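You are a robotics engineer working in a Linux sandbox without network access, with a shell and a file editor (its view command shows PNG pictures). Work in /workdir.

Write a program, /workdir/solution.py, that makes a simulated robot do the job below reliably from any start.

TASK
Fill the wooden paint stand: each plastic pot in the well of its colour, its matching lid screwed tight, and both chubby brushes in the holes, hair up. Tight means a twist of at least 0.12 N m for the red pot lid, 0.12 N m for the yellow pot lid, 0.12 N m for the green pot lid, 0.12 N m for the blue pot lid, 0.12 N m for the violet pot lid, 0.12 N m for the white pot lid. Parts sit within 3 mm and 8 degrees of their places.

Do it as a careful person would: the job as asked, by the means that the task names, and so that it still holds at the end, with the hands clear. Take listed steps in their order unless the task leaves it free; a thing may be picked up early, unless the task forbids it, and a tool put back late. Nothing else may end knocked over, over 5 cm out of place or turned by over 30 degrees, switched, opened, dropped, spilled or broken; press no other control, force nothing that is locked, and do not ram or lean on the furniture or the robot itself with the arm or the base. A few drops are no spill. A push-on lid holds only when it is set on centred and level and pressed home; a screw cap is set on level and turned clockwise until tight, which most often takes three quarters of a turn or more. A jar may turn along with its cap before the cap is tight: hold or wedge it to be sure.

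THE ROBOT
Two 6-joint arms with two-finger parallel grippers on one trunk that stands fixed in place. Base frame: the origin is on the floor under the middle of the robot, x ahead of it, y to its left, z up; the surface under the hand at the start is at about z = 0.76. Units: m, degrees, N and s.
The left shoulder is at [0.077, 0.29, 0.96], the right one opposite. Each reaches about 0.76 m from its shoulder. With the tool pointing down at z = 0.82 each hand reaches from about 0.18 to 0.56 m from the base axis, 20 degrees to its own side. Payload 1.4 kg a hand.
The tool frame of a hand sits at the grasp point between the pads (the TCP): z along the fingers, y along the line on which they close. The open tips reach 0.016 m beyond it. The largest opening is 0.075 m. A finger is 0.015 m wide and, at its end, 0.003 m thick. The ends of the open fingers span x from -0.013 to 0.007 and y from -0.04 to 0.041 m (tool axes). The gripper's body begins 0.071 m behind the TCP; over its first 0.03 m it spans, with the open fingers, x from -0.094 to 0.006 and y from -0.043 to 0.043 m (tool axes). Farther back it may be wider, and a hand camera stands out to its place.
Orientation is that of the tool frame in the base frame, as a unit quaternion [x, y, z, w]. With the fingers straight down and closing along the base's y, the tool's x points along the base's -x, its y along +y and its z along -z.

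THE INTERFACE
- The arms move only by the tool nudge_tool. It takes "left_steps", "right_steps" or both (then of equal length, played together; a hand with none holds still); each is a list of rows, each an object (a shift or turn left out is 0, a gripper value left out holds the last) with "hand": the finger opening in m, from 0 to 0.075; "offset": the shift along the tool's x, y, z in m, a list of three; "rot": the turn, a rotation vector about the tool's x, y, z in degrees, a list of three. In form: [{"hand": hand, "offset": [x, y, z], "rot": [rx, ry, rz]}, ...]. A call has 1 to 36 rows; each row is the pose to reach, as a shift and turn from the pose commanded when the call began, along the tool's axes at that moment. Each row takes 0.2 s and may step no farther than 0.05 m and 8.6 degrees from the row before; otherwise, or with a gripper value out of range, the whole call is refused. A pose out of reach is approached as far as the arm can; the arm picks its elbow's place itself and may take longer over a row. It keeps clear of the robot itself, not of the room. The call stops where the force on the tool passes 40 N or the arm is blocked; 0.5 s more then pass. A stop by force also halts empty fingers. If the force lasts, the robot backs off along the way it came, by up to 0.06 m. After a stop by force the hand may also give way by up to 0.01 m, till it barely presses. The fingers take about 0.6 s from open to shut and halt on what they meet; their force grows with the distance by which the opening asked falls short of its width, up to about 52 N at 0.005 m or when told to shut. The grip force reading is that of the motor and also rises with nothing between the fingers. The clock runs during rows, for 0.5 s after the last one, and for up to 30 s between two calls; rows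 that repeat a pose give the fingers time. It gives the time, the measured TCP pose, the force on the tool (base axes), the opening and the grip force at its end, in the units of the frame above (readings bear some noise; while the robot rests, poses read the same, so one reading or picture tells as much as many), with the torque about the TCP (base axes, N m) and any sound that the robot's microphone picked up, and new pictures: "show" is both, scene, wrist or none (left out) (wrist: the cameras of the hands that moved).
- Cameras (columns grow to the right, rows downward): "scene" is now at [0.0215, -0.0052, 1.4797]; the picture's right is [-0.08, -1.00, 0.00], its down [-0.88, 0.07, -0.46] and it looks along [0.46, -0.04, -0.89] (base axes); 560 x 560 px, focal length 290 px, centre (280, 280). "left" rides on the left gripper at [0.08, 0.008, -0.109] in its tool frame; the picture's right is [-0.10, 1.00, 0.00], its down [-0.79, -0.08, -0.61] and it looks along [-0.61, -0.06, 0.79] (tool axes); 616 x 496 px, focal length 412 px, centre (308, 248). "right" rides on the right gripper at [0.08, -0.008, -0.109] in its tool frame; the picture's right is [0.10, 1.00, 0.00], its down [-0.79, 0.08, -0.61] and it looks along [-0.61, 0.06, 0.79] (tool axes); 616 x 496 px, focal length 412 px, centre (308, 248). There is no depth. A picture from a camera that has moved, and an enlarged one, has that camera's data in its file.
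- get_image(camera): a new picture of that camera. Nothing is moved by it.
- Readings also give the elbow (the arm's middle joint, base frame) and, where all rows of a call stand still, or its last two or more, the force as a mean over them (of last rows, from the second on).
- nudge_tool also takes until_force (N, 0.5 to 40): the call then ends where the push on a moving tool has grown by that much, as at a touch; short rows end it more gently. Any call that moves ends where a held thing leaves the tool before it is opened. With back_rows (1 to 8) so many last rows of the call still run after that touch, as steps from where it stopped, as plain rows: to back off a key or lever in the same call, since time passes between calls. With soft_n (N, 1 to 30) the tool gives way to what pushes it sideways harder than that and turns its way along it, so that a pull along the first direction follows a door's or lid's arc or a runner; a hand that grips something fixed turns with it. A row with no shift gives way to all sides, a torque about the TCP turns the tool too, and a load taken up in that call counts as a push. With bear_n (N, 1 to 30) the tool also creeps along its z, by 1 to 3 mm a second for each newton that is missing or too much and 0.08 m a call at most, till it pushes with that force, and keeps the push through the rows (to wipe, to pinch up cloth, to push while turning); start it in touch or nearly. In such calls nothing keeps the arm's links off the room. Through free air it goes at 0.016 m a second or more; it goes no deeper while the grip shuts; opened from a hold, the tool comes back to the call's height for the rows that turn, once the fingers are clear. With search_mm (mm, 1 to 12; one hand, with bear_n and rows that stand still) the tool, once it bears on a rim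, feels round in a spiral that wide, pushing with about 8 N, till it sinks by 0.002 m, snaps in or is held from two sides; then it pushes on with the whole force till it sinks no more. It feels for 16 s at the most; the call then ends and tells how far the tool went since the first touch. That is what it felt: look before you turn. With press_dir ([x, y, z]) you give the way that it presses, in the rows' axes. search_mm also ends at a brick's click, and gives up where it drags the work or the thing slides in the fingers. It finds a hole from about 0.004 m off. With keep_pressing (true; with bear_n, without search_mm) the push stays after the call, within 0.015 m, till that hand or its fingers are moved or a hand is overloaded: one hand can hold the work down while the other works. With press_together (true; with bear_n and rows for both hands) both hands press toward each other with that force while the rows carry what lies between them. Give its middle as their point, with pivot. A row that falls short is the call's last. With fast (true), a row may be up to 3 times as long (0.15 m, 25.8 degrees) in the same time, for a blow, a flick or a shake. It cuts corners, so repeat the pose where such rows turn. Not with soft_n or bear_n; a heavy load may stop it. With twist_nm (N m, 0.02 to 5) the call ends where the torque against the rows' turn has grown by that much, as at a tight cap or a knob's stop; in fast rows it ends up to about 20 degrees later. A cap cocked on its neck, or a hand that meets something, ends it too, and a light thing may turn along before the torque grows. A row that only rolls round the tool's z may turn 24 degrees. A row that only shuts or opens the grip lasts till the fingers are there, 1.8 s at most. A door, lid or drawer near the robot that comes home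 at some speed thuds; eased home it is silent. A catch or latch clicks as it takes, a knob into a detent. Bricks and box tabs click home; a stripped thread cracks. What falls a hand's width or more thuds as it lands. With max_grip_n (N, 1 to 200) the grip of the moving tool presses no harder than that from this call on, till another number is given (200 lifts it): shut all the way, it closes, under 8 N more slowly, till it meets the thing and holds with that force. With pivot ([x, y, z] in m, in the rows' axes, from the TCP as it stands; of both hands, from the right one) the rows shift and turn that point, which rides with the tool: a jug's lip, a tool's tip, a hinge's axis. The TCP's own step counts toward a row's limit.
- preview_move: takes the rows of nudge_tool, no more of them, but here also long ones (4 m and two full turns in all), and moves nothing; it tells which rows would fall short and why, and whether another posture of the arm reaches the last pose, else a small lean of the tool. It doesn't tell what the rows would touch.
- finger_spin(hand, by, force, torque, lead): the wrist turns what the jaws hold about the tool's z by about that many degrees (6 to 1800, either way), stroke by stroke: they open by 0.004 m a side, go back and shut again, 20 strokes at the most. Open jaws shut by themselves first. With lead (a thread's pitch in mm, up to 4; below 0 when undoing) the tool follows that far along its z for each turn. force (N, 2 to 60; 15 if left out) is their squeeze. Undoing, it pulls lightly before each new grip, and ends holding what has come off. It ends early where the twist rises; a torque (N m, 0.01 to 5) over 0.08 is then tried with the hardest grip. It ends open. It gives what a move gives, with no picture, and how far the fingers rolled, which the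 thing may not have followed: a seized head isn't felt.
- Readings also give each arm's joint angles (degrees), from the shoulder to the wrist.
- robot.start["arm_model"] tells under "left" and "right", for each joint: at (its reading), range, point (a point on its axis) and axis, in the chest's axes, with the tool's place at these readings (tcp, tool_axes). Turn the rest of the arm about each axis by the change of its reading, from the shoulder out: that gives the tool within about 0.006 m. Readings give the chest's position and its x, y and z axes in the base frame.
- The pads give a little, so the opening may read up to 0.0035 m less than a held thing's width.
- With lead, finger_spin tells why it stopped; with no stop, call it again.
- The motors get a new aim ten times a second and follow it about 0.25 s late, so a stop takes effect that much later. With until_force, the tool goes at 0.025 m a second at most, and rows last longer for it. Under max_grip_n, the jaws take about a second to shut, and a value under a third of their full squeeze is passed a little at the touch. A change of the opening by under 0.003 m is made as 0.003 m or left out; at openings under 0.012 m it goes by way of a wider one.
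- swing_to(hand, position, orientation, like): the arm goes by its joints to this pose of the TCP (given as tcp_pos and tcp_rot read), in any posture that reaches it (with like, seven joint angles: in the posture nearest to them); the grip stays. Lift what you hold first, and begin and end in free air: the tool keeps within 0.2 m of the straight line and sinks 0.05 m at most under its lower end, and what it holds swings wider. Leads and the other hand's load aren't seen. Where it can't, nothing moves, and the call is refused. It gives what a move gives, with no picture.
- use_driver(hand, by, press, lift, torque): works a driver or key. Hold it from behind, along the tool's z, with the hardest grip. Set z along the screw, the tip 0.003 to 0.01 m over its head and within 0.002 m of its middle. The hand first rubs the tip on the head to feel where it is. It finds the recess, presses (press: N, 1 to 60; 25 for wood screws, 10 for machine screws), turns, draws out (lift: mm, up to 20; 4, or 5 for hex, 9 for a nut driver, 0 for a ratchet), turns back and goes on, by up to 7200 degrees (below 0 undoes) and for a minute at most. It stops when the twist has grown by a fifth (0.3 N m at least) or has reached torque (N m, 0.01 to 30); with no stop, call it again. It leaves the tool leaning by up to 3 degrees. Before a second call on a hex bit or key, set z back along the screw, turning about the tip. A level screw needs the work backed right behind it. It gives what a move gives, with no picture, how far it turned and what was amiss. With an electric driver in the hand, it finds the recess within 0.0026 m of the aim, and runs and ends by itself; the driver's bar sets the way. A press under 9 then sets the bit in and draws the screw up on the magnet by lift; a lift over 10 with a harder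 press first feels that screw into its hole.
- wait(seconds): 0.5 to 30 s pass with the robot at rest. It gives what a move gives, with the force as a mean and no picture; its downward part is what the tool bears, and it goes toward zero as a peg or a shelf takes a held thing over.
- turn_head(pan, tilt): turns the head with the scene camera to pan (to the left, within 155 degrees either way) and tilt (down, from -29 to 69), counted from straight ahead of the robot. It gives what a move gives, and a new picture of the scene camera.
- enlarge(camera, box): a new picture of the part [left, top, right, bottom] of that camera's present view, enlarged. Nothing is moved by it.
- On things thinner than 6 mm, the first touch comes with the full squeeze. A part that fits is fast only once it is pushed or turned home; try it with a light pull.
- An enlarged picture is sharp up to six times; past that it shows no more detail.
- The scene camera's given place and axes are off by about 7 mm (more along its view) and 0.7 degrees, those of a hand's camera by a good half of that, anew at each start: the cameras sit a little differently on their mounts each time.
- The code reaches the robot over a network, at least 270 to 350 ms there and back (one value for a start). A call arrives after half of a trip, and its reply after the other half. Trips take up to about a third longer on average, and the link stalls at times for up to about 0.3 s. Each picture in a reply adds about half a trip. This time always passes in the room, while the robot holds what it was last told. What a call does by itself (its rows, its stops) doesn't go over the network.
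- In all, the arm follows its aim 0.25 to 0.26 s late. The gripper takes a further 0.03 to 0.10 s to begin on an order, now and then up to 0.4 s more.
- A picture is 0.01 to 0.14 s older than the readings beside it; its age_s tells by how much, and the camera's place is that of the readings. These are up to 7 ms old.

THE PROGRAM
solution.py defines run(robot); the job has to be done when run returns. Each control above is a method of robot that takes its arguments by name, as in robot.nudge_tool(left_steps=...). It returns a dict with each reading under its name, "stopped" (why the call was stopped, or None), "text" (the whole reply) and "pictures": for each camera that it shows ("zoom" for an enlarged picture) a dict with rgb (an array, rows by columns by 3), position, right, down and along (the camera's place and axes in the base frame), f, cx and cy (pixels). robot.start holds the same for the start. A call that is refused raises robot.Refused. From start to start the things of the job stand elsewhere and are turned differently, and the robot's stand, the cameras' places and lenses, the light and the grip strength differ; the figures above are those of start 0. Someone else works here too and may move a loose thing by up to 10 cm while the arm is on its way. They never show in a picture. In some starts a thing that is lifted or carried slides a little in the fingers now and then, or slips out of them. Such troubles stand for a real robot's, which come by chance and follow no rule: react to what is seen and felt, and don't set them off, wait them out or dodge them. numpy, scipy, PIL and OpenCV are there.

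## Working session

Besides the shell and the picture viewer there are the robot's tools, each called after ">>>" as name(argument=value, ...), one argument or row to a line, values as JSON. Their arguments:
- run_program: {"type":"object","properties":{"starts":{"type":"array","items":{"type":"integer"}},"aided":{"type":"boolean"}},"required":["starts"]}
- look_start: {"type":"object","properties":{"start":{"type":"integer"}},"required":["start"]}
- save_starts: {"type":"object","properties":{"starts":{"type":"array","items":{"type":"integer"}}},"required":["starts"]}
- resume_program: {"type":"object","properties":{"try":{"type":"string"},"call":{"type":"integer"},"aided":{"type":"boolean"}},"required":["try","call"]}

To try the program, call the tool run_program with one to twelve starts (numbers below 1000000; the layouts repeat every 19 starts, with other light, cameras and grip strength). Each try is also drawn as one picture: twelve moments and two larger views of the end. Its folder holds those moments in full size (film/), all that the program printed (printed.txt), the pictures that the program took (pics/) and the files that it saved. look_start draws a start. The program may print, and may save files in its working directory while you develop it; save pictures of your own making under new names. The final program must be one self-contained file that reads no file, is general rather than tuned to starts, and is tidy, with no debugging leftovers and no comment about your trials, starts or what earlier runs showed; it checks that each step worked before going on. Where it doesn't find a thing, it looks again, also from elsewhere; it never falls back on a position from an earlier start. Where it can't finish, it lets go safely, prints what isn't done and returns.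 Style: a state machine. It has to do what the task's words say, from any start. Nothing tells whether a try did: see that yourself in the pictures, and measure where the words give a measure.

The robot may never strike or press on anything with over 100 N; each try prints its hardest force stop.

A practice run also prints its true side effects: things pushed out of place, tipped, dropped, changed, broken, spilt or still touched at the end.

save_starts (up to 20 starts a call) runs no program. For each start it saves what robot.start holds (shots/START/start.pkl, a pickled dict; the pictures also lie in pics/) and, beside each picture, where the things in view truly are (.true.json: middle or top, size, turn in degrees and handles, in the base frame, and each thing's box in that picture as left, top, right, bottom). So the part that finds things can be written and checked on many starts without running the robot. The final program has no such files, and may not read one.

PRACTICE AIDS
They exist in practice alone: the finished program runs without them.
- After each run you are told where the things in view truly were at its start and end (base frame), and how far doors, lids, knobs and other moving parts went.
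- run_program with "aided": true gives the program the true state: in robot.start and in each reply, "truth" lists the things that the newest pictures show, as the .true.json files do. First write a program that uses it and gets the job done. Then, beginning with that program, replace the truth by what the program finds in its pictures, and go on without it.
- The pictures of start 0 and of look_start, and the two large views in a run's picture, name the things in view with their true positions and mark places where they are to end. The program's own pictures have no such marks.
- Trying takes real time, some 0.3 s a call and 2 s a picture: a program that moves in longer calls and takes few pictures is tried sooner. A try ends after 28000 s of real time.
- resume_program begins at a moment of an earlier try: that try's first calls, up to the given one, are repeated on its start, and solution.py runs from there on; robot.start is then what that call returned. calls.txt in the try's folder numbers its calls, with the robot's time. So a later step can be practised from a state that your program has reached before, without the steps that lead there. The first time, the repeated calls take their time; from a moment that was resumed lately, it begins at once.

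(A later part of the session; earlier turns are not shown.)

```bash
cd /workdir && cat geo.py plan.py
```

```text
from collections import Counter
from itertools import combinations, product

import cv2
import numpy as np
from numpy.lib.stride_tricks import sliding_window_view
from scipy.ndimage import maximum_filter
from scipy.optimize import least_squares
from scipy.spatial import ConvexHull
from scipy.spatial.transform import Rotation

# ---------------------------------------------------------------- geometry

X, Y, Z = np.eye(3)
DOWN = np.diag([-1.0, 1.0, -1.0])


def norm(v):
    return np.linalg.norm(v, axis=-1)


def unit(v):
    return v / np.maximum(norm(v), 1e-12)[..., None]


def angle(a, b):
    return np.degrees(np.arccos(np.clip((unit(a) * unit(b)).sum(-1), -1, 1)))


def ramp(x, zero, one):
    return np.clip((x - zero) / (one - zero), 0, 1)


def turn(vector):
    """Rotation matrix, or a stack of them, for a rotation vector."""
    vector = np.asarray(vector, float)
    return Rotation.from_rotvec(vector.reshape(-1, 3)).as_matrix().reshape(vector.shape + (3,))


def pose(rotation=np.eye(3), position=(0, 0, 0)):
    rotation, position = np.asarray(rotation), np.asarray(position)
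    T = np.zeros(np.broadcast_shapes(rotation.shape[:-2], position.shape[:-1]) + (4, 4))
    T[..., :3, :3], T[..., :3, 3], T[..., 3, 3] = rotation, position, 1
    return T


def shift(position):
    return pose(position=position)


def spin(degrees, axis=Z):
    return pose(turn(np.radians(degrees)[..., None] * axis))


def inv(T):
    return np.linalg.inv(T)


def apply(T, points):
    """Points moved by a pose, or by each of a stack of poses."""
    points = np.asarray(points)
    moved = np.atleast_2d(points) @ np.swapaxes(T[..., :3, :3], -1, -2) + T[..., None, :3, 3]
    return moved if points.ndim > 1 else moved[..., 0, :]


def twist(x):
    """Pose for a shift and a rotation vector."""
    return pose(turn(x[..., 3:6]), x[..., :3])


def untwist(T):
    return np.concatenate([T[..., :3, 3], Rotation.from_matrix(T[..., :3, :3]).as_rotvec()], -1)


def along(axis, position):
    """A pose at a position whose z is the given axis."""
    axis = unit(np.asarray(axis, float))
    y = unit(np.cross(axis, np.where(np.abs(axis[..., :1]) < 0.9, X, Y)))
    return pose(np.stack([np.cross(y, axis), y, axis], -1), position)


def aligned(T, goal):
    """The goal, spun about its z so as to differ least from T."""
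    R = goal[:3, :3].T @ T[:3, :3]
    return goal @ spin(np.degrees(np.arctan2(R[1, 0] - R[0, 1], R[0, 0] + R[1, 1])))


def line(A, B, step):
    """Poses on the straight way from A to B, at most a step apart."""
    way = untwist(inv(A) @ B)
    count = int(max(norm(way[:3]) / step, np.degrees(norm(way[3:])) / min(7, 500 * step))) + 1
    return A @ twist(np.linspace(0, 1, count + 1)[1:, None] * way)


def box(low, high):
    return np.array(list(product(*zip(low, high))))


def circle(radius, height=0.0, count=48):
    a = np.arange(count) * 2 * np.pi / count
    return np.stack([radius * np.cos(a), radius * np.sin(a), height + 0 * a], -1)


def directions(tilts, step):
    """Axes at these tilts from upright, about a step in degrees apart."""
    return np.vstack([circle(np.sin(tilt), np.cos(tilt), max(1, round(360 / step * np.sin(tilt)))) for tilt in np.radians(tilts)])


# ---------------------------------------------------------------- arm model

SHOULDER_OUT, UPPER_ARM, FOREARM, WRIST = 0.02, 0.264, 0.2523, 0.0739
FOREARM_BEND = np.radians(13.76)
WRIST_TO_TCP = np.array([0.044, 0, 0.1664])
JOINT_LOW = np.radians([-130, -80, 28, -87, -81, -117])
JOINT_HIGH = np.radians([130, 115, 170, 87, 81, 117])


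def links(q):
    """Elbow, wrist and tool for joint angles, seen from the arm's root."""
    yaw = turn(q[..., :1] * Z)
    pitches = np.cumsum(q[..., 1:4], -1) - [0, FOREARM_BEND, 0]
    upper, fore, hand = (yaw @ turn(pitches[..., i, None] * Y) for i in range(3))
    elbow = SHOULDER_OUT * yaw[..., 0] + UPPER_ARM * upper[..., 2]
    wrist = elbow + FOREARM * fore[..., 2]
    tool = hand @ turn(q[..., 4:5] * X) @ turn(q[..., 5:] * Z)
    return elbow, wrist, pose(tool, wrist + WRIST * hand[..., 2] + tool @ WRIST_TO_TCP)


def joint_angles(T):
    """Joint angles for a tool pose seen from the arm's root; the elbow is up."""
    centre = T[..., :3, 3] - T[..., :3, :3] @ WRIST_TO_TCP
    yaw = np.arctan2(centre[..., 1], centre[..., 0])
    R = turn(-yaw[..., None] * Z) @ T[..., :3, :3]
    pitch = np.arctan2(R[..., 0, 2], R[..., 2, 2]) % (2 * np.pi)
    side = -np.arcsin(np.clip(R[..., 1, 2], -1, 1))
    roll = np.arctan2(R[..., 1, 0], R[..., 1, 1])
    out = norm(centre[..., :2]) - SHOULDER_OUT - WRIST * np.sin(pitch)
    up = centre[..., 2] - WRIST * np.cos(pitch)
    bend = np.arccos(np.clip((out**2 + up**2 - UPPER_ARM**2 - FOREARM**2) / (2 * UPPER_ARM * FOREARM), -1, 1))
    lift = np.arctan2(out, up) - np.arctan2(FOREARM * np.sin(bend), UPPER_ARM + FOREARM * np.cos(bend))
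    elbow = bend + FOREARM_BEND
    return np.stack([yaw, lift, elbow, pitch - lift - elbow, side, roll], -1)


class ArmModel:
    """Where the tool truly is for a reading: root, joint, sag and camera-mount errors, learnt from pictures."""

    MEAN = np.r_[np.zeros(12), np.radians([0.03, 0.05, 0.4, 0.4]), np.zeros(6)]
    SPREAD = np.r_[[0.01] * 3, np.radians([1, 1, 1, 0.7, 1.2, 1.5, 2.5, 2.5, 2.5]),
                   np.radians([0.05, 0.15, 0.3, 0.4]), [0.004] * 3, np.radians([0.35] * 3)]

    def __init__(self, root, mount):
        self.root, self.nominal_mount = shift(root), mount
        self.errors = self.MEAN

    @property
    def mount(self):
        return self.nominal_mount @ twist(self.errors[16:])

    def bend(self, q):
        """How far the joints truly stand from their readings."""
        elbow, wrist, tool = links(q)
        hand = apply(tool, [-0.04, 0, -0.11])
        radial = turn(q[..., :1] * Z)[..., 0]
        e, w, h = ((p * radial).sum(-1) for p in (elbow, wrist, hand))
        sideways = -np.cross(radial, hand)[..., 2] * np.cos(q[..., 1:4].sum(-1))
        load = [0 * e, 11 * e + 13 * w + 11 * h, 13 * (w - e) + 11 * (h - e), 11 * (h - w), 7 * sideways, 0 * e]
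        return self.errors[6:12] + np.stack(load, -1) * np.r_[0, self.errors[12:16], 0]

    def joints_read(self, read):
        return joint_angles(inv(self.root) @ read)

    def read(self, q):
        return self.root @ links(q)[2]

    def true(self, q):
        return self.root @ twist(self.errors[:6]) @ links(q + self.bend(q))[2]

    def joints(self, true):
        """The joint readings at which the tool has this true pose."""
        q = joint_angles(inv(self.root @ twist(self.errors[:6])) @ true)
        return q - self.bend(q - self.errors[6:12])

    def margin(self, true):
        """Degrees to the nearest joint limit, leaving the sag aside."""
        q = joint_angles(inv(self.root @ twist(self.errors[:6])) @ true) - self.errors[6:12]
        return np.degrees(np.minimum(q - JOINT_LOW, JOINT_HIGH - q).min(-1))

    def learn(self, q, cameras):
        """Fits the errors to true camera poses at joint readings; gives the worst miss in metres."""
        weight = 1 / np.r_[[0.0006] * 3, np.radians([0.12] * 3)]

        def misses(errors):
            self.errors = errors
            return untwist(self.nominal_mount @ inv(cameras) @ self.true(q) @ self.mount @ inv(self.nominal_mount))

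        def misfit(errors):
            return np.r_[(misses(errors) * weight).ravel(), (errors - self.MEAN) / self.SPREAD]

        best = least_squares(misfit, self.errors, x_scale=self.SPREAD, loss='soft_l1', f_scale=3, max_nfev=10).x
        return norm(misses(best)[:, :3]).max()
from geo import *

# ---------------------------------------------------------------- the things, in the frame that the stand sets

TABLE, BOARD, ON_RESTS, STAND_TOP = 0.76, 0.768, 0.784, 0.788
STAND_HALF = np.array([0.075, 0.125])
WELLS = {'red': (0.045, 0.087), 'green': (0.045, 0.022), 'violet': (0.045, -0.043),
         'yellow': (-0.026, 0.087), 'blue': (-0.026, 0.022), 'white': (-0.026, -0.043)}
HOLES = [(0.04, -0.1), (-0.03, -0.1)]
WELL_DEPTH, HOLE_DEPTH = 0.013, 0.022

# Radius and ends along the axis, which points to the mouth, the lid's top or the hair. A jar is a pot with its lid.
SIZES = {'pot': (0.018, -0.019, 0.019), 'lid': (0.0185, -0.006, 0.006),
         'jar': (0.0185, -0.019, 0.021), 'brush': (0.006, -0.078, 0.078)}
FERRULE = 0.041


class Thing:
    def __init__(self, kind, colour, place):
        self.kind, self.colour, self.pose = kind, colour, place

    def __str__(self):
        return f'{self.colour} {self.kind}'

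    @property
    def radius(self):
        return SIZES[self.kind][0]

    @property
    def opening(self):
        """How wide the fingers open for it."""
        return 2 * self.radius + 0.016

    @property
    def mark(self):
        """The point by which it is spotted."""
        return apply(self.pose, FERRULE * Z * (self.kind == 'brush'))

    def outline(self):
        """Points on its surface, in its own frame."""
        radius, low, high = SIZES[self.kind]
        return np.vstack([circle(radius, z, 8) for z in np.linspace(low, high, int((high - low) / 0.015) + 2)])

    def bottom(self):
        return apply(self.pose, self.outline())[:, 2].min()

    def distance(self, points):
        radius, low, high = SIZES[self.kind]
        p = apply(inv(self.pose), points)
        return np.maximum(norm(p[..., :2]) - radius, np.abs(p[..., 2] - (low + high) / 2) - (high - low) / 2)


class Solid:
    """A convex obstacle given by its corners."""

    def __init__(self, corners):
        self.corners = corners
        self.planes = np.unique(ConvexHull(corners).equations.round(6), axis=0)

    def distance(self, points):
        return (points @ self.planes[:, :3].T + self.planes[:, 3]).max(-1)


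def hand_parts(opening):
    """Corners of the convex parts of a hand in its tool frame, the fingers first."""
    def section(side, z, back, thickness):
        return [(x, side * (opening / 2 + y), z) for x in (back, 0.006) for y in (0, thickness)]

    levels = [(0.016, -0.006, 0.003), (-0.02, -0.041, 0.009), (-0.071, -0.097, 0.028)]
    fingers = [np.array(section(side, *a) + section(side, *b)) for a, b in zip(levels, levels[1:]) for side in (1, -1)]
    return fingers + [box((-0.097, -0.045, -0.105), (0.008, 0.045, -0.071)),
                      box((-0.08, -0.036, -0.21), (-0.008, 0.036, -0.105)),
                      box((0.008, -0.014, -0.125), (0.07, 0.014, -0.1)),
                      box((0.07, -0.022, -0.136), (0.104, 0.022, -0.1))]


def filled(corners, step):
    """Points on and in a convex part."""
    return np.vstack([np.linspace(a, b, int(norm(a - b) / step) + 2) for a, b in combinations(corners, 2)])


def hand_outline(opening):
    """Points on and in a hand, in its tool frame."""
    points = np.vstack([filled(part, 0.014) for part in hand_parts(opening)])
    corners = np.vstack(hand_parts(opening))
    return np.vstack([corners, points[np.unique(np.round(points / 0.014), axis=0, return_index=True)[1]]])


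def clearance(tools, outline, obstacles, floor=TABLE, enough=0.02):
    """For each tool pose, how far the outline stays from the floor and the obstacles."""
    gap = np.minimum((tools[:, 2, :3] @ outline.T).min(1) + tools[:, 2, 3] - floor, enough)
    free = np.flatnonzero(gap > 0)
    points = apply(tools[free], outline).reshape(-1, 3)
    owner = np.repeat(free, len(outline))
    hulls = [o.corners if isinstance(o, Solid) else apply(o.pose, o.outline()) for o in obstacles]
    low = points[:, 2] < max([hull[:, 2].max() for hull in hulls], default=0) + enough
    points, owner = points[low], owner[low]
    for obstacle, hull in zip(obstacles, hulls):
        near = ((points > hull.min(0) - enough) & (points < hull.max(0) + enough)).all(1)
        np.minimum.at(gap, owner[near], obstacle.distance(points[near]))
    return gap


# ---------------------------------------------------------------- grasps

APPROACH = 0.06
SPINS = spin(np.arange(0, 360, 10.0))


def make_grasps(kind, places):
    """Tool poses in a thing's frame, up to a spin about its axis, and their merits.

    They lean every way from the axis, at places given as (height on the axis, distance ahead of the TCP, merit).
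    """
    tools, merits = [], []
    palm = [Solid(part) for part in hand_parts(0)[4:]]
    outline = Thing(kind, None, None).outline()
    for lean, (height, ahead, merit) in product(np.arange(-180, 180, 7.5), places):
        tool = pose(DOWN, height * Z) @ spin(lean, Y) @ shift(-ahead * Z)
        if min(part.distance(apply(inv(tool), outline)).min() for part in palm) > 0.008:
            tools.append(tool)
            merits.append(merit - 0.3 * abs(np.sin(np.radians(lean))) * (kind != 'brush'))
    return np.array(tools), np.array(merits)


GRASPS = {
    'pot': make_grasps('pot', [(-0.008, 0.008, -0.1), (-0.002, 0.008, 0)]),
    'lid': make_grasps('lid', [(h, 0.01, -30 * abs(h - 0.002)) for h in (-0.002, 0, 0.002, 0.004)]),
    'jar': make_grasps('jar', [(-0.008, 0.008, -0.1), (0.015, 0.009, 0)]),
    'brush': make_grasps('brush', [(h, a, -20 * abs(a - 0.006) - 5 * abs(h))
                                   for h in (-0.04, -0.02, 0, 0.042) for a in (0.006, 0.012)]),
}


def rate(model, tools, opening, obstacles, floor=TABLE, lift=0.03):
    """Merit of working at each tool pose: room at the joints and around the hand; -inf where there is none."""
    shape, tools = tools.shape[:-2], tools.reshape(-1, 4, 4)
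    merits = np.full(len(tools), -np.inf)
    keep = np.flatnonzero(model.margin(tools) > 2)
    back = tools[keep] @ shift(-APPROACH * Z)
    margin = np.min([model.margin(T) for T in (tools[keep], back, shift(lift * Z) @ tools[keep])], 0)
    keep, back, margin = keep[margin > 2], back[margin > 2], margin[margin > 2]
    outline = hand_outline(opening)
    gap = clearance(tools[keep], outline, [], floor)
    keep, back, margin = keep[gap > 0], back[gap > 0], margin[gap > 0]
    tips = outline[:, 2] > 0.008
    gap = np.min([clearance(T, outline[~tips], obstacles, floor) for T in (tools[keep], back)], 0)
    tip_gap = clearance(tools[keep], outline[tips], obstacles, floor - 0.002)
    merit = ramp(margin, 0, 12) + ramp(gap, 0, 0.008) + 0.5 * ramp(tip_gap, 0, 0.004)
    merits[keep] = np.where((gap > 0.002) & (tip_gap > 0.001), merit, -np.inf)
    return merits.reshape(shape)
```

```bash
cd /workdir && cat hand.py dbg.py mk.sh build.sh
```

```text
from plan import *

# ---------------------------------------------------------------- arms

STROKE_STEP = 6.0
WRIST_FROM_TOOL = np.array([-0.044, 0, -0.24])


class Trouble(Exception):
    """A step did not work."""


def camera_pose(picture):
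    axes = np.array([picture['right'], picture['down'], picture['along']]).T
    return pose(Rotation.from_matrix(axes).as_matrix(), picture['position'])


class Arm:
    """One arm, moved in true poses of its tool."""

    def __init__(self, robot, side, readings):
        self.robot, self.side, self.readings = robot, side, readings
        self.sign = 1 if side == 'left' else -1
        self.command = self.read
        self.model = ArmModel([0.06, 0.3 * self.sign, 0.96], inv(self.read) @ camera_pose(robot.start['pictures'][side]))
        self.rest = joint_angles(pose(DOWN, [0.27, 0, 0.04])) + np.radians([72 * self.sign, 0, 0, 0, 0, 0])
        self.lag = np.zeros(6)
        self.load = self.grip = None

    @property
    def read(self):
        return pose(Rotation.from_quat(self.readings[self.side + '_tcp_rot']).as_matrix(), self.readings[self.side + '_tcp_pos'])

    @property
    def joints(self):
        return self.model.joints_read(self.read)

    @property
    def tool(self):
        return self.model.true(self.joints)

    @property
    def aim(self):
        return self.model.true(self.model.joints_read(self.command))

    @property
    def camera(self):
        return self.tool @ self.model.mount

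    @property
    def opening(self):
        return self.readings[self.side + '_grip_width']

    @property
    def torque(self):
        return np.dot(self.readings[self.side + '_moment'], self.read[:3, 2])

    @property
    def load_pose(self):
        return self.tool @ self.grip

    def outline(self):
        """Points on the hand and its load, in the tool frame."""
        load = [apply(self.grip, self.load.outline())] if self.load else []
        return np.vstack([hand_outline(self.opening), *load])

    def parts(self):
        """Corners of the convex parts of the hand and the arm."""
        joints = [*apply(self.model.root, [0 * Z, *links(self.joints)[:2]]), apply(self.tool, WRIST_FROM_TOOL + 0.04 * Z)]
        ball = 0.048 * directions([0, 60, 120, 180], 60)
        return [apply(self.tool, part) for part in hand_parts(self.opening)] + [np.r_[a + ball, b + ball] for a, b in zip(joints, joints[1:])]

    def nudge(self, rows):
        """After a stop, or a row out of reach, the robot counts from where the tool has got to."""
        reply = self.robot.nudge_tool(**{self.side + '_steps': rows})
        self.readings.update(reply)
        if reply['stopped'] or 'out of reach' in reply['text']:
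            self.command = self.read
            raise Trouble(f"the {self.side} arm {reply['stopped'] or 'fell short'}")

    def go(self, path):
        """Goes through true poses, a row for each."""
        aims = [self.command]
        for aim in self.model.read(np.clip(self.model.joints(path), JOINT_LOW, JOINT_HIGH)):
            aims.extend(line(aims[-1], aim, 0.04))
        for first in range(1, len(aims), 24):
            part = np.array(aims[first:first + 24])
            ways, self.command = untwist(inv(self.command) @ part), part[-1]
            self.nudge([{'offset': way[:3].tolist(), 'rot': np.degrees(way[3:]).tolist()} for way in ways])

    def move(self, goal, step=0.015):
        self.go(line(self.aim, goal, step))

    def glide(self, goal, stage=0.01):
        """Goes straight to a pose in short stages, aiming off by as much as the joints have been lagging."""
        way = line(self.tool, goal, stage / 2)
        for part in np.array_split(way, (len(way) + 1) // 2):
            lag = self.model.joints_read(self.command) - self.joints
            self.lag = 0.7 * lag + 0.3 * self.lag
            self.go(self.model.true(self.model.joints(part) + self.lag))

    def press(self, depth):
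        """Aims lower by a depth, slowly; the soft joints turn that into about 0.3 N a millimetre."""
        self.move(shift(-depth * Z) @ self.aim, 0.0025)

    def travel(self, goal, obstacles, must=False):
        """Goes to a pose by the lowest way that clears the obstacles, or by the best one if it must."""
        outline, start = self.outline(), self.aim

        def reached(poses):
            return np.clip(self.model.joints(poses), JOINT_LOW, JOINT_HIGH)

        def way(height):
            def raised(T):
                return shift(np.maximum(0, height - apply(T, outline)[..., 2].min(-1))[..., None] * Z) @ T

            a, b = reached(raised(start)), reached(raised(goal))
            across = self.model.true(np.linspace(a, b, int(np.degrees(np.abs(b - a).max()) / 4) + 2))
            return self.model.true(reached(np.vstack([line(start, raised(start), 0.02), raised(across),
                                                      line(raised(goal), goal, 0.02)])))

        ends = clearance(np.array([start, goal]), outline, obstacles)
        wanted = min(0.012, ends.min() - 0.001)
        short = norm(goal[:3, 3] - start[:3, 3]) < 0.08
        tried = []
        for height in [TABLE] * int(short) + [0.825, 0.86, 0.9, 0.94, 0.98]:
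            path = way(height)
            tried.append((clearance(path, outline, obstacles).min(), path))
            if tried[-1][0] >= wanted:
                break
        gap, path = max(tried, key=lambda entry: entry[0])
        if gap < min(0, ends[0]) - 0.004 and not must:
            raise Trouble(f'the {self.side} arm finds no free way')
        self.go(path)
        miss = untwist(inv(self.command) @ self.read)
        if norm(miss[:3]) > 0.03 or norm(miss[3:]) > 0.12:
            self.command = self.read
            raise Trouble(f'the {self.side} arm has not arrived')

    def stroke(self, place, grasp, obstacles):
        """The longest run of clockwise spins of a place through which the hand can keep a grasp."""
        spins = spin(-np.arange(0, 720, STROKE_STEP))
        tools = place @ spins @ grasp
        barred = (self.model.margin(tools) < 5) | (clearance(tools, hand_outline(0.053), obstacles) < 0.004)
        runs = np.split(spins, np.flatnonzero(barred))
        return max((run[1:] for run in runs), key=len)

    def park(self, obstacles):
        if np.abs(self.joints - self.rest).max() > 0.1:
            self.travel(self.model.true(self.rest), obstacles, True)

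    def settle(self):
        self.readings.update(self.robot.wait(seconds=0.5))

    def set_opening(self, opening):
        self.nudge([{'hand': opening}] * 2)

    def fits(self, thing):
        return 0.72 * 2 * thing.radius - 0.001 < self.opening < 2 * thing.radius + 0.002

    def check_grip(self, thing):
        if not self.fits(thing):
            raise Trouble(f'the {self.side} hand does not hold the {thing}')

    def shut_on(self, thing):
        """Grips a thing, which the pads centre and square up between them."""
        self.set_opening(0)
        self.check_grip(thing)
        seen = inv(self.tool) @ thing.pose
        self.load, self.grip = thing, along(seen[:3, 2] * [1, 0, 1], seen[:3, 3] * [1, 0, 1])

    def release(self):
        """Opens the hand and draws it back."""
        thing, self.load = self.load, None
        thing.pose = self.load_pose
        self.withdraw(thing.opening)

    def withdraw(self, opening):
        self.set_opening(opening)
        self.move(self.aim @ shift(-APPROACH * Z), 0.01)
from job import *
# ---- development harness (never part of the final program)
import pickle,time,os,glob,traceback
np.set_printoptions(precision=1,suppress=True,linewidth=170)
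RESUME=PRE=None
import builtins
LOG=[]
def print(*a):
    LOG.append(' '.join(str(x) for x in a)); open('log.txt','a').write(LOG[-1]+'\n')
class Proxy:
    def __init__(s,robot,n=0): s.r=robot; s.n=n; s.start=robot.start; s.Refused=robot.Refused; s.truth={}; s.note(robot.start)
    def note(s,r):
        for t in r.get('truth',[]) or []:
            s.truth[t['name']+(str(t['centre']) if 'chubby' in t['name'] else '')]=dict(t,n=s.n)
    def __getattr__(s,k):
        f=getattr(s.r,k)
        def call(**kw):
            s.n+=1; r=f(**kw); s.note(r); s.last=r
            odd=[l for l in r['text'].split('\n') if l.strip() and not l.startswith(('time:','left_','right_','chest','head pan','left joints allow','right joints allow'))]
            if odd and k not in('enlarge','get_image','turn_head'): print('  #%d SAYS'%s.n,k,' | '.join(odd)[:400])
            return r
        return call
def truth_of(P,th,kind=None):
    kind=kind or th.kind; name={'pot':'%s paint pot','jar':'%s paint pot','lid':'%s pot lid','brush':'%s paintbrush'}[kind]%th.colour
    c=[t for k,t in P.truth.items() if t['name']==name and t['n']>=P.n-1]
    return min(c,key=lambda t:norm(np.array(t['centre'])-th.pose[:3,3])) if c else None
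def cmp(J,th):
    t=truth_of(J.robot,th)
    return 'm%.2f '%JOB[1]+('' if t is None else 'err %s tilt %.0f/%d'%((th.pose[:3,3]-t['centre']-J.off)*1e3,angle(th.pose[:3,2],Z),t['tilt']))
def wrap(name,after):
    f=getattr(Job,name)
    def g(J,*a,**k):
        r=f(J,*a,**k); after(J,r,*a); return r
    g.__name__=name; setattr(Job,name,g)
def gd(arm):
    g=arm.grip; return 'grip %s lean %.0f/%.1f w %.1f'%(g[:3,3]*1e3,np.degrees(np.arctan2(g[0,2],-g[2,2])),np.degrees(g[1,2]),arm.opening*1e3)
wrap('find_resting',lambda J,r,views,th:print('  #%d rest'%J.robot.n,th,len(views),th.pose[:3,3]*1e3,cmp(J,th)))
wrap('find_held',lambda J,r,views,h,l:print('  #%d held'%J.robot.n,h.side,h.load,len(views),'moved',(inv(h.tool)@h.load.pose-h.grip)[:3,3]*1e3,'%.1f deg'%angle(h.load.pose[:3,2],h.load_pose[:3,2]),cmp(J,h.load)))
wrap('take',lambda J,r,arm,th,*a:print('  #%d take'%J.robot.n,arm.side,th,r and gd(arm)))
wrap('anchor',lambda J,r,v:print('  #%d anchor'%J.robot.n,(apply(r,J.table.stand[:3,3])-J.table.stand[:3,3])*1e3,np.degrees(untwist(r)[3:])))
wrap('insert',lambda J,r,arm,goal,d,n:print('  #%d INSERT'%J.robot.n,arm.side,arm.load,r,(arm.load_pose-goal)[:3,3]*1e3,'tilt %.1f'%angle(arm.load_pose[:3,2],Z),gd(arm),'landed %d %.1f'%(J.landed[0],J.landed[1]*1e3)))
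wrap('set_down',lambda J,r,arm,goal:print('  #%d down'%J.robot.n,arm.side,goal[:3,3]*1e3))
_view=Camera.view
def view(c,*a,**k):
    v=_view(c,*a,**k); v.n=c.robot.n
    VIEWS[v.n]=(v.camera.copy(),v.focal,v.centre,cv2.imencode('.png',(v.open*255).astype(np.uint8))[1],cv2.imencode('.jpg',(v.rgb[...,::-1]*255).round().astype(np.uint8),[1,97,cv2.IMWRITE_JPEG_SAMPLING_FACTOR,cv2.IMWRITE_JPEG_SAMPLING_FACTOR_444])[1],[])
    return v
Camera.view=view
_fit=fit
def fit(views,looks,guess,*a,**k):
    r=_fit(views,looks,guess,*a,**k)
    for v in views:
        if hasattr(v,'n'): VIEWS[v.n][5].append((getattr(looks,'of','stand'),r[0],r[1]))
    return r
CASES=[]
def log_case(name):
    f=globals()[name]
    def g(views,thing,*a):
        r=f(views,thing,*a); t=thing.pose is not None and truth_of(JOB[0].robot,thing)
        CASES.append((name,[v.n for v in views],[v.camera for v in views],(thing.kind,thing.colour,thing.pose),a,r,t and (np.array(t['centre'])+JOB[0].off,t['tilt']))); JOB[1]=r[1]; return r
    globals()[name]=g
JOB=[None,0]; log_case('find_again'); log_case('find_near')
_looks_of=looks_of
def looks_of(th):
    l=_looks_of(th); l.of=(th.kind,th.colour); return l
VIEWS={}
def snapshot(J,state):
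    r=J.robot
    def pid(o):
        return 'robot' if o is r else None
    with open('state_%04d_%s.pkl'%(r.n,state.__name__),'wb') as f:
        arms=[{k:v for k,v in vars(a).items() if k not in('robot','model','load','readings')}|{'errors':a.model.errors,'mount':a.model.nominal_mount,'load':a.load and J.table.things().index(a.load)} for a in J.arms]
        T=J.table; th=T.things() if T else []
        pickle.dump(dict(state=state.__name__,n=r.n,arms=arms,off=J.off,readings={k:v for k,v in J.arms[0].readings.items() if k not in('pictures','truth')},
          firsts={k:c.first for k,c in J.cameras.items()},head=J.head,task=J.task if not isinstance(J.task,Thing) else th.index(J.task),
          table=T and dict(bench=T.bench,stand=T.stand,things=[(t.kind,t.colour,t.pose) for t in th]),
          cal=[a.side for a in J.calibrated],done=[th.index(t) for t in J.done],covered=J.covered,tight=J.tight),f)
def restore(robot,file):
    D=pickle.load(open(file,'rb')); P=Proxy(robot,D['n']); P.start=dict(D['readings'],pictures=D['firsts'])
    J=Job(P); T=J.table=Table(D['table']['bench']); T.stand=D['table']['stand']; th=[Thing(*t) for t in D['table']['things']]
    T.paints={c:[t for t in th if t.colour==c] for c in WELLS}; T.brushes=[t for t in th if t.kind=='brush']
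    for a,d in zip(J.arms,D['arms']):
        a.model.errors,a.model.nominal_mount=d.pop('errors'),d.pop('mount'); l=d.pop('load'); vars(a).update(d); a.load=None if l is None else th[l]
    J.off,J.head,J.covered,J.tight=D['off'],D['head'],D['covered'],D['tight']; J.task=th[D['task']] if isinstance(D['task'],int) else D['task']
    [T.note(b,b.pose) for b in T.brushes if not any(a.load is b for a in J.arms)]
    J.calibrated={a for a in J.arms if a.side in D['cal']}; J.done={th[i] for i in D['done']}
    return J,getattr(J,D['state'])
def run(robot):
    if RESUME: J,state=restore(robot,glob.glob(RESUME)[0])
    else: J=Job(Proxy(robot)); J.off=np.zeros(3); state=J.set_up
    JOB[0]=J
    if PRE: state=PRE(J) or state
    JOB[0]=J; t0=time.time(); names=('set_up survey calibrate choose stage_pot set_lid screw_lid tighten_lid seat_jar plant_brush recover put_aside seek inspect_jar inspect_brush').split()
    for name in names:
        if not hasattr(Job,name): continue
        def make(f,name):
            def g(J):
                if name!='choose': snapshot(J,g); print('#%d %s %s t=%.0f real=%.0f'%(J.robot.n,name,J.task or '',J.arms[0].readings['time'],time.time()-t0))
                r=f(J)
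                if name=='set_up':
                    t=J.robot.truth.get('paint stand'); s=J.table.stand[:3,3]
                    J.off=s-np.r_[t['centre'][:2] if t else (round((s[0]-.365)/.05)*.05+.365,round(s[1]/.05)*.05),.788]; print('  stand',s*1e3,'off',J.off*1e3)
                if name=='survey': print('  lost',[str(t) for t in J.table.things() if t.pose is None])
                if STOP and STOP(J,name): return None
                return r
            g.__name__=name; return g
        setattr(Job,name,make(getattr(Job,name),name))
    first=getattr(J,state.__name__); J.set_up_=J.set_up
    try: J.run(first)
    except Exception: print(traceback.format_exc())
    finally:
        pickle.dump(VIEWS,open('views.pkl','wb')); pickle.dump(CASES,open('cases.pkl','wb'))
        print('END #%d t=%.0f real=%.0f done %d troubles %d'%(J.robot.n,J.arms[0].readings['time'],time.time()-t0,len(J.done),sum(J.troubles.values())))
        builtins.print('\n'.join([l[:110] if 'Traceback' not in l else l[-500:] for l in LOG if l.startswith(('only','trouble','Traceback','END'))][-6:]))
STOP=None

def brush_first(J,k=0):
    J.task=J.table.brushes[k]; J.survey(); return J.plant_brush

_release=Arm.release
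def release(arm):
    th=arm.load; _release(arm)
    if th.kind in('brush','jar') and th.pose[0,3]>JOB[0].table.stand[0,3]-.07 and th.pose[2,3]<.86 and JOB[0].robot.truth:
        P=JOB[0].robot; P.get_image(camera=arm.side); t=truth_of(P,th)
        if t: print('  SEATED',th,'off',min([(t['centre']+JOB[0].off-h[:3,3])*1e3 for h in JOB[0].table.homes(th)],key=norm),'tilt',t['tilt'])
Arm.release=release

_nudge=Arm.nudge
def nudge(arm,rows,**o):
    r=_nudge(arm,rows); d=untwist(inv(arm.command)@arm.read)
    if norm(d[:3])>(.04 if arm.load else .016) or norm(d[3:])>.1: print('  #%d LAG'%arm.robot.n,arm.side,'cmd',arm.command[:3,3]*1e3,'read',arm.read[:3,3]*1e3,'deg',np.degrees(d[3:]),'q',np.degrees(arm.joints))
    return r
Arm.nudge=nudge

wrap('meet',lambda J,r,g,*a:print('  #%d met at'%J.robot.n,(g.load_pose[:3,3]-J.table.bench[:3,3]*[1,0,0])*1e3,'axis',g.load_pose[:3,2]))
#!/bin/bash
# mk.sh [extra python lines...] : dev build
./build.sh geo.py plan.py hand.py see.py job.py dbg.py
for l in "$@"; do echo "$l" >> solution.py; done
python3 -m pyflakes solution.py 2>/dev/null | grep -v redefinition; python3 -c "import ast;ast.parse(open('solution.py').read())"
#!/bin/bash
# usage: build.sh files...  -> solution.py
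cat "$@" | grep -v -E "^from (geo|lib|vis|see|hand|plan|job) import" > solution.py
```

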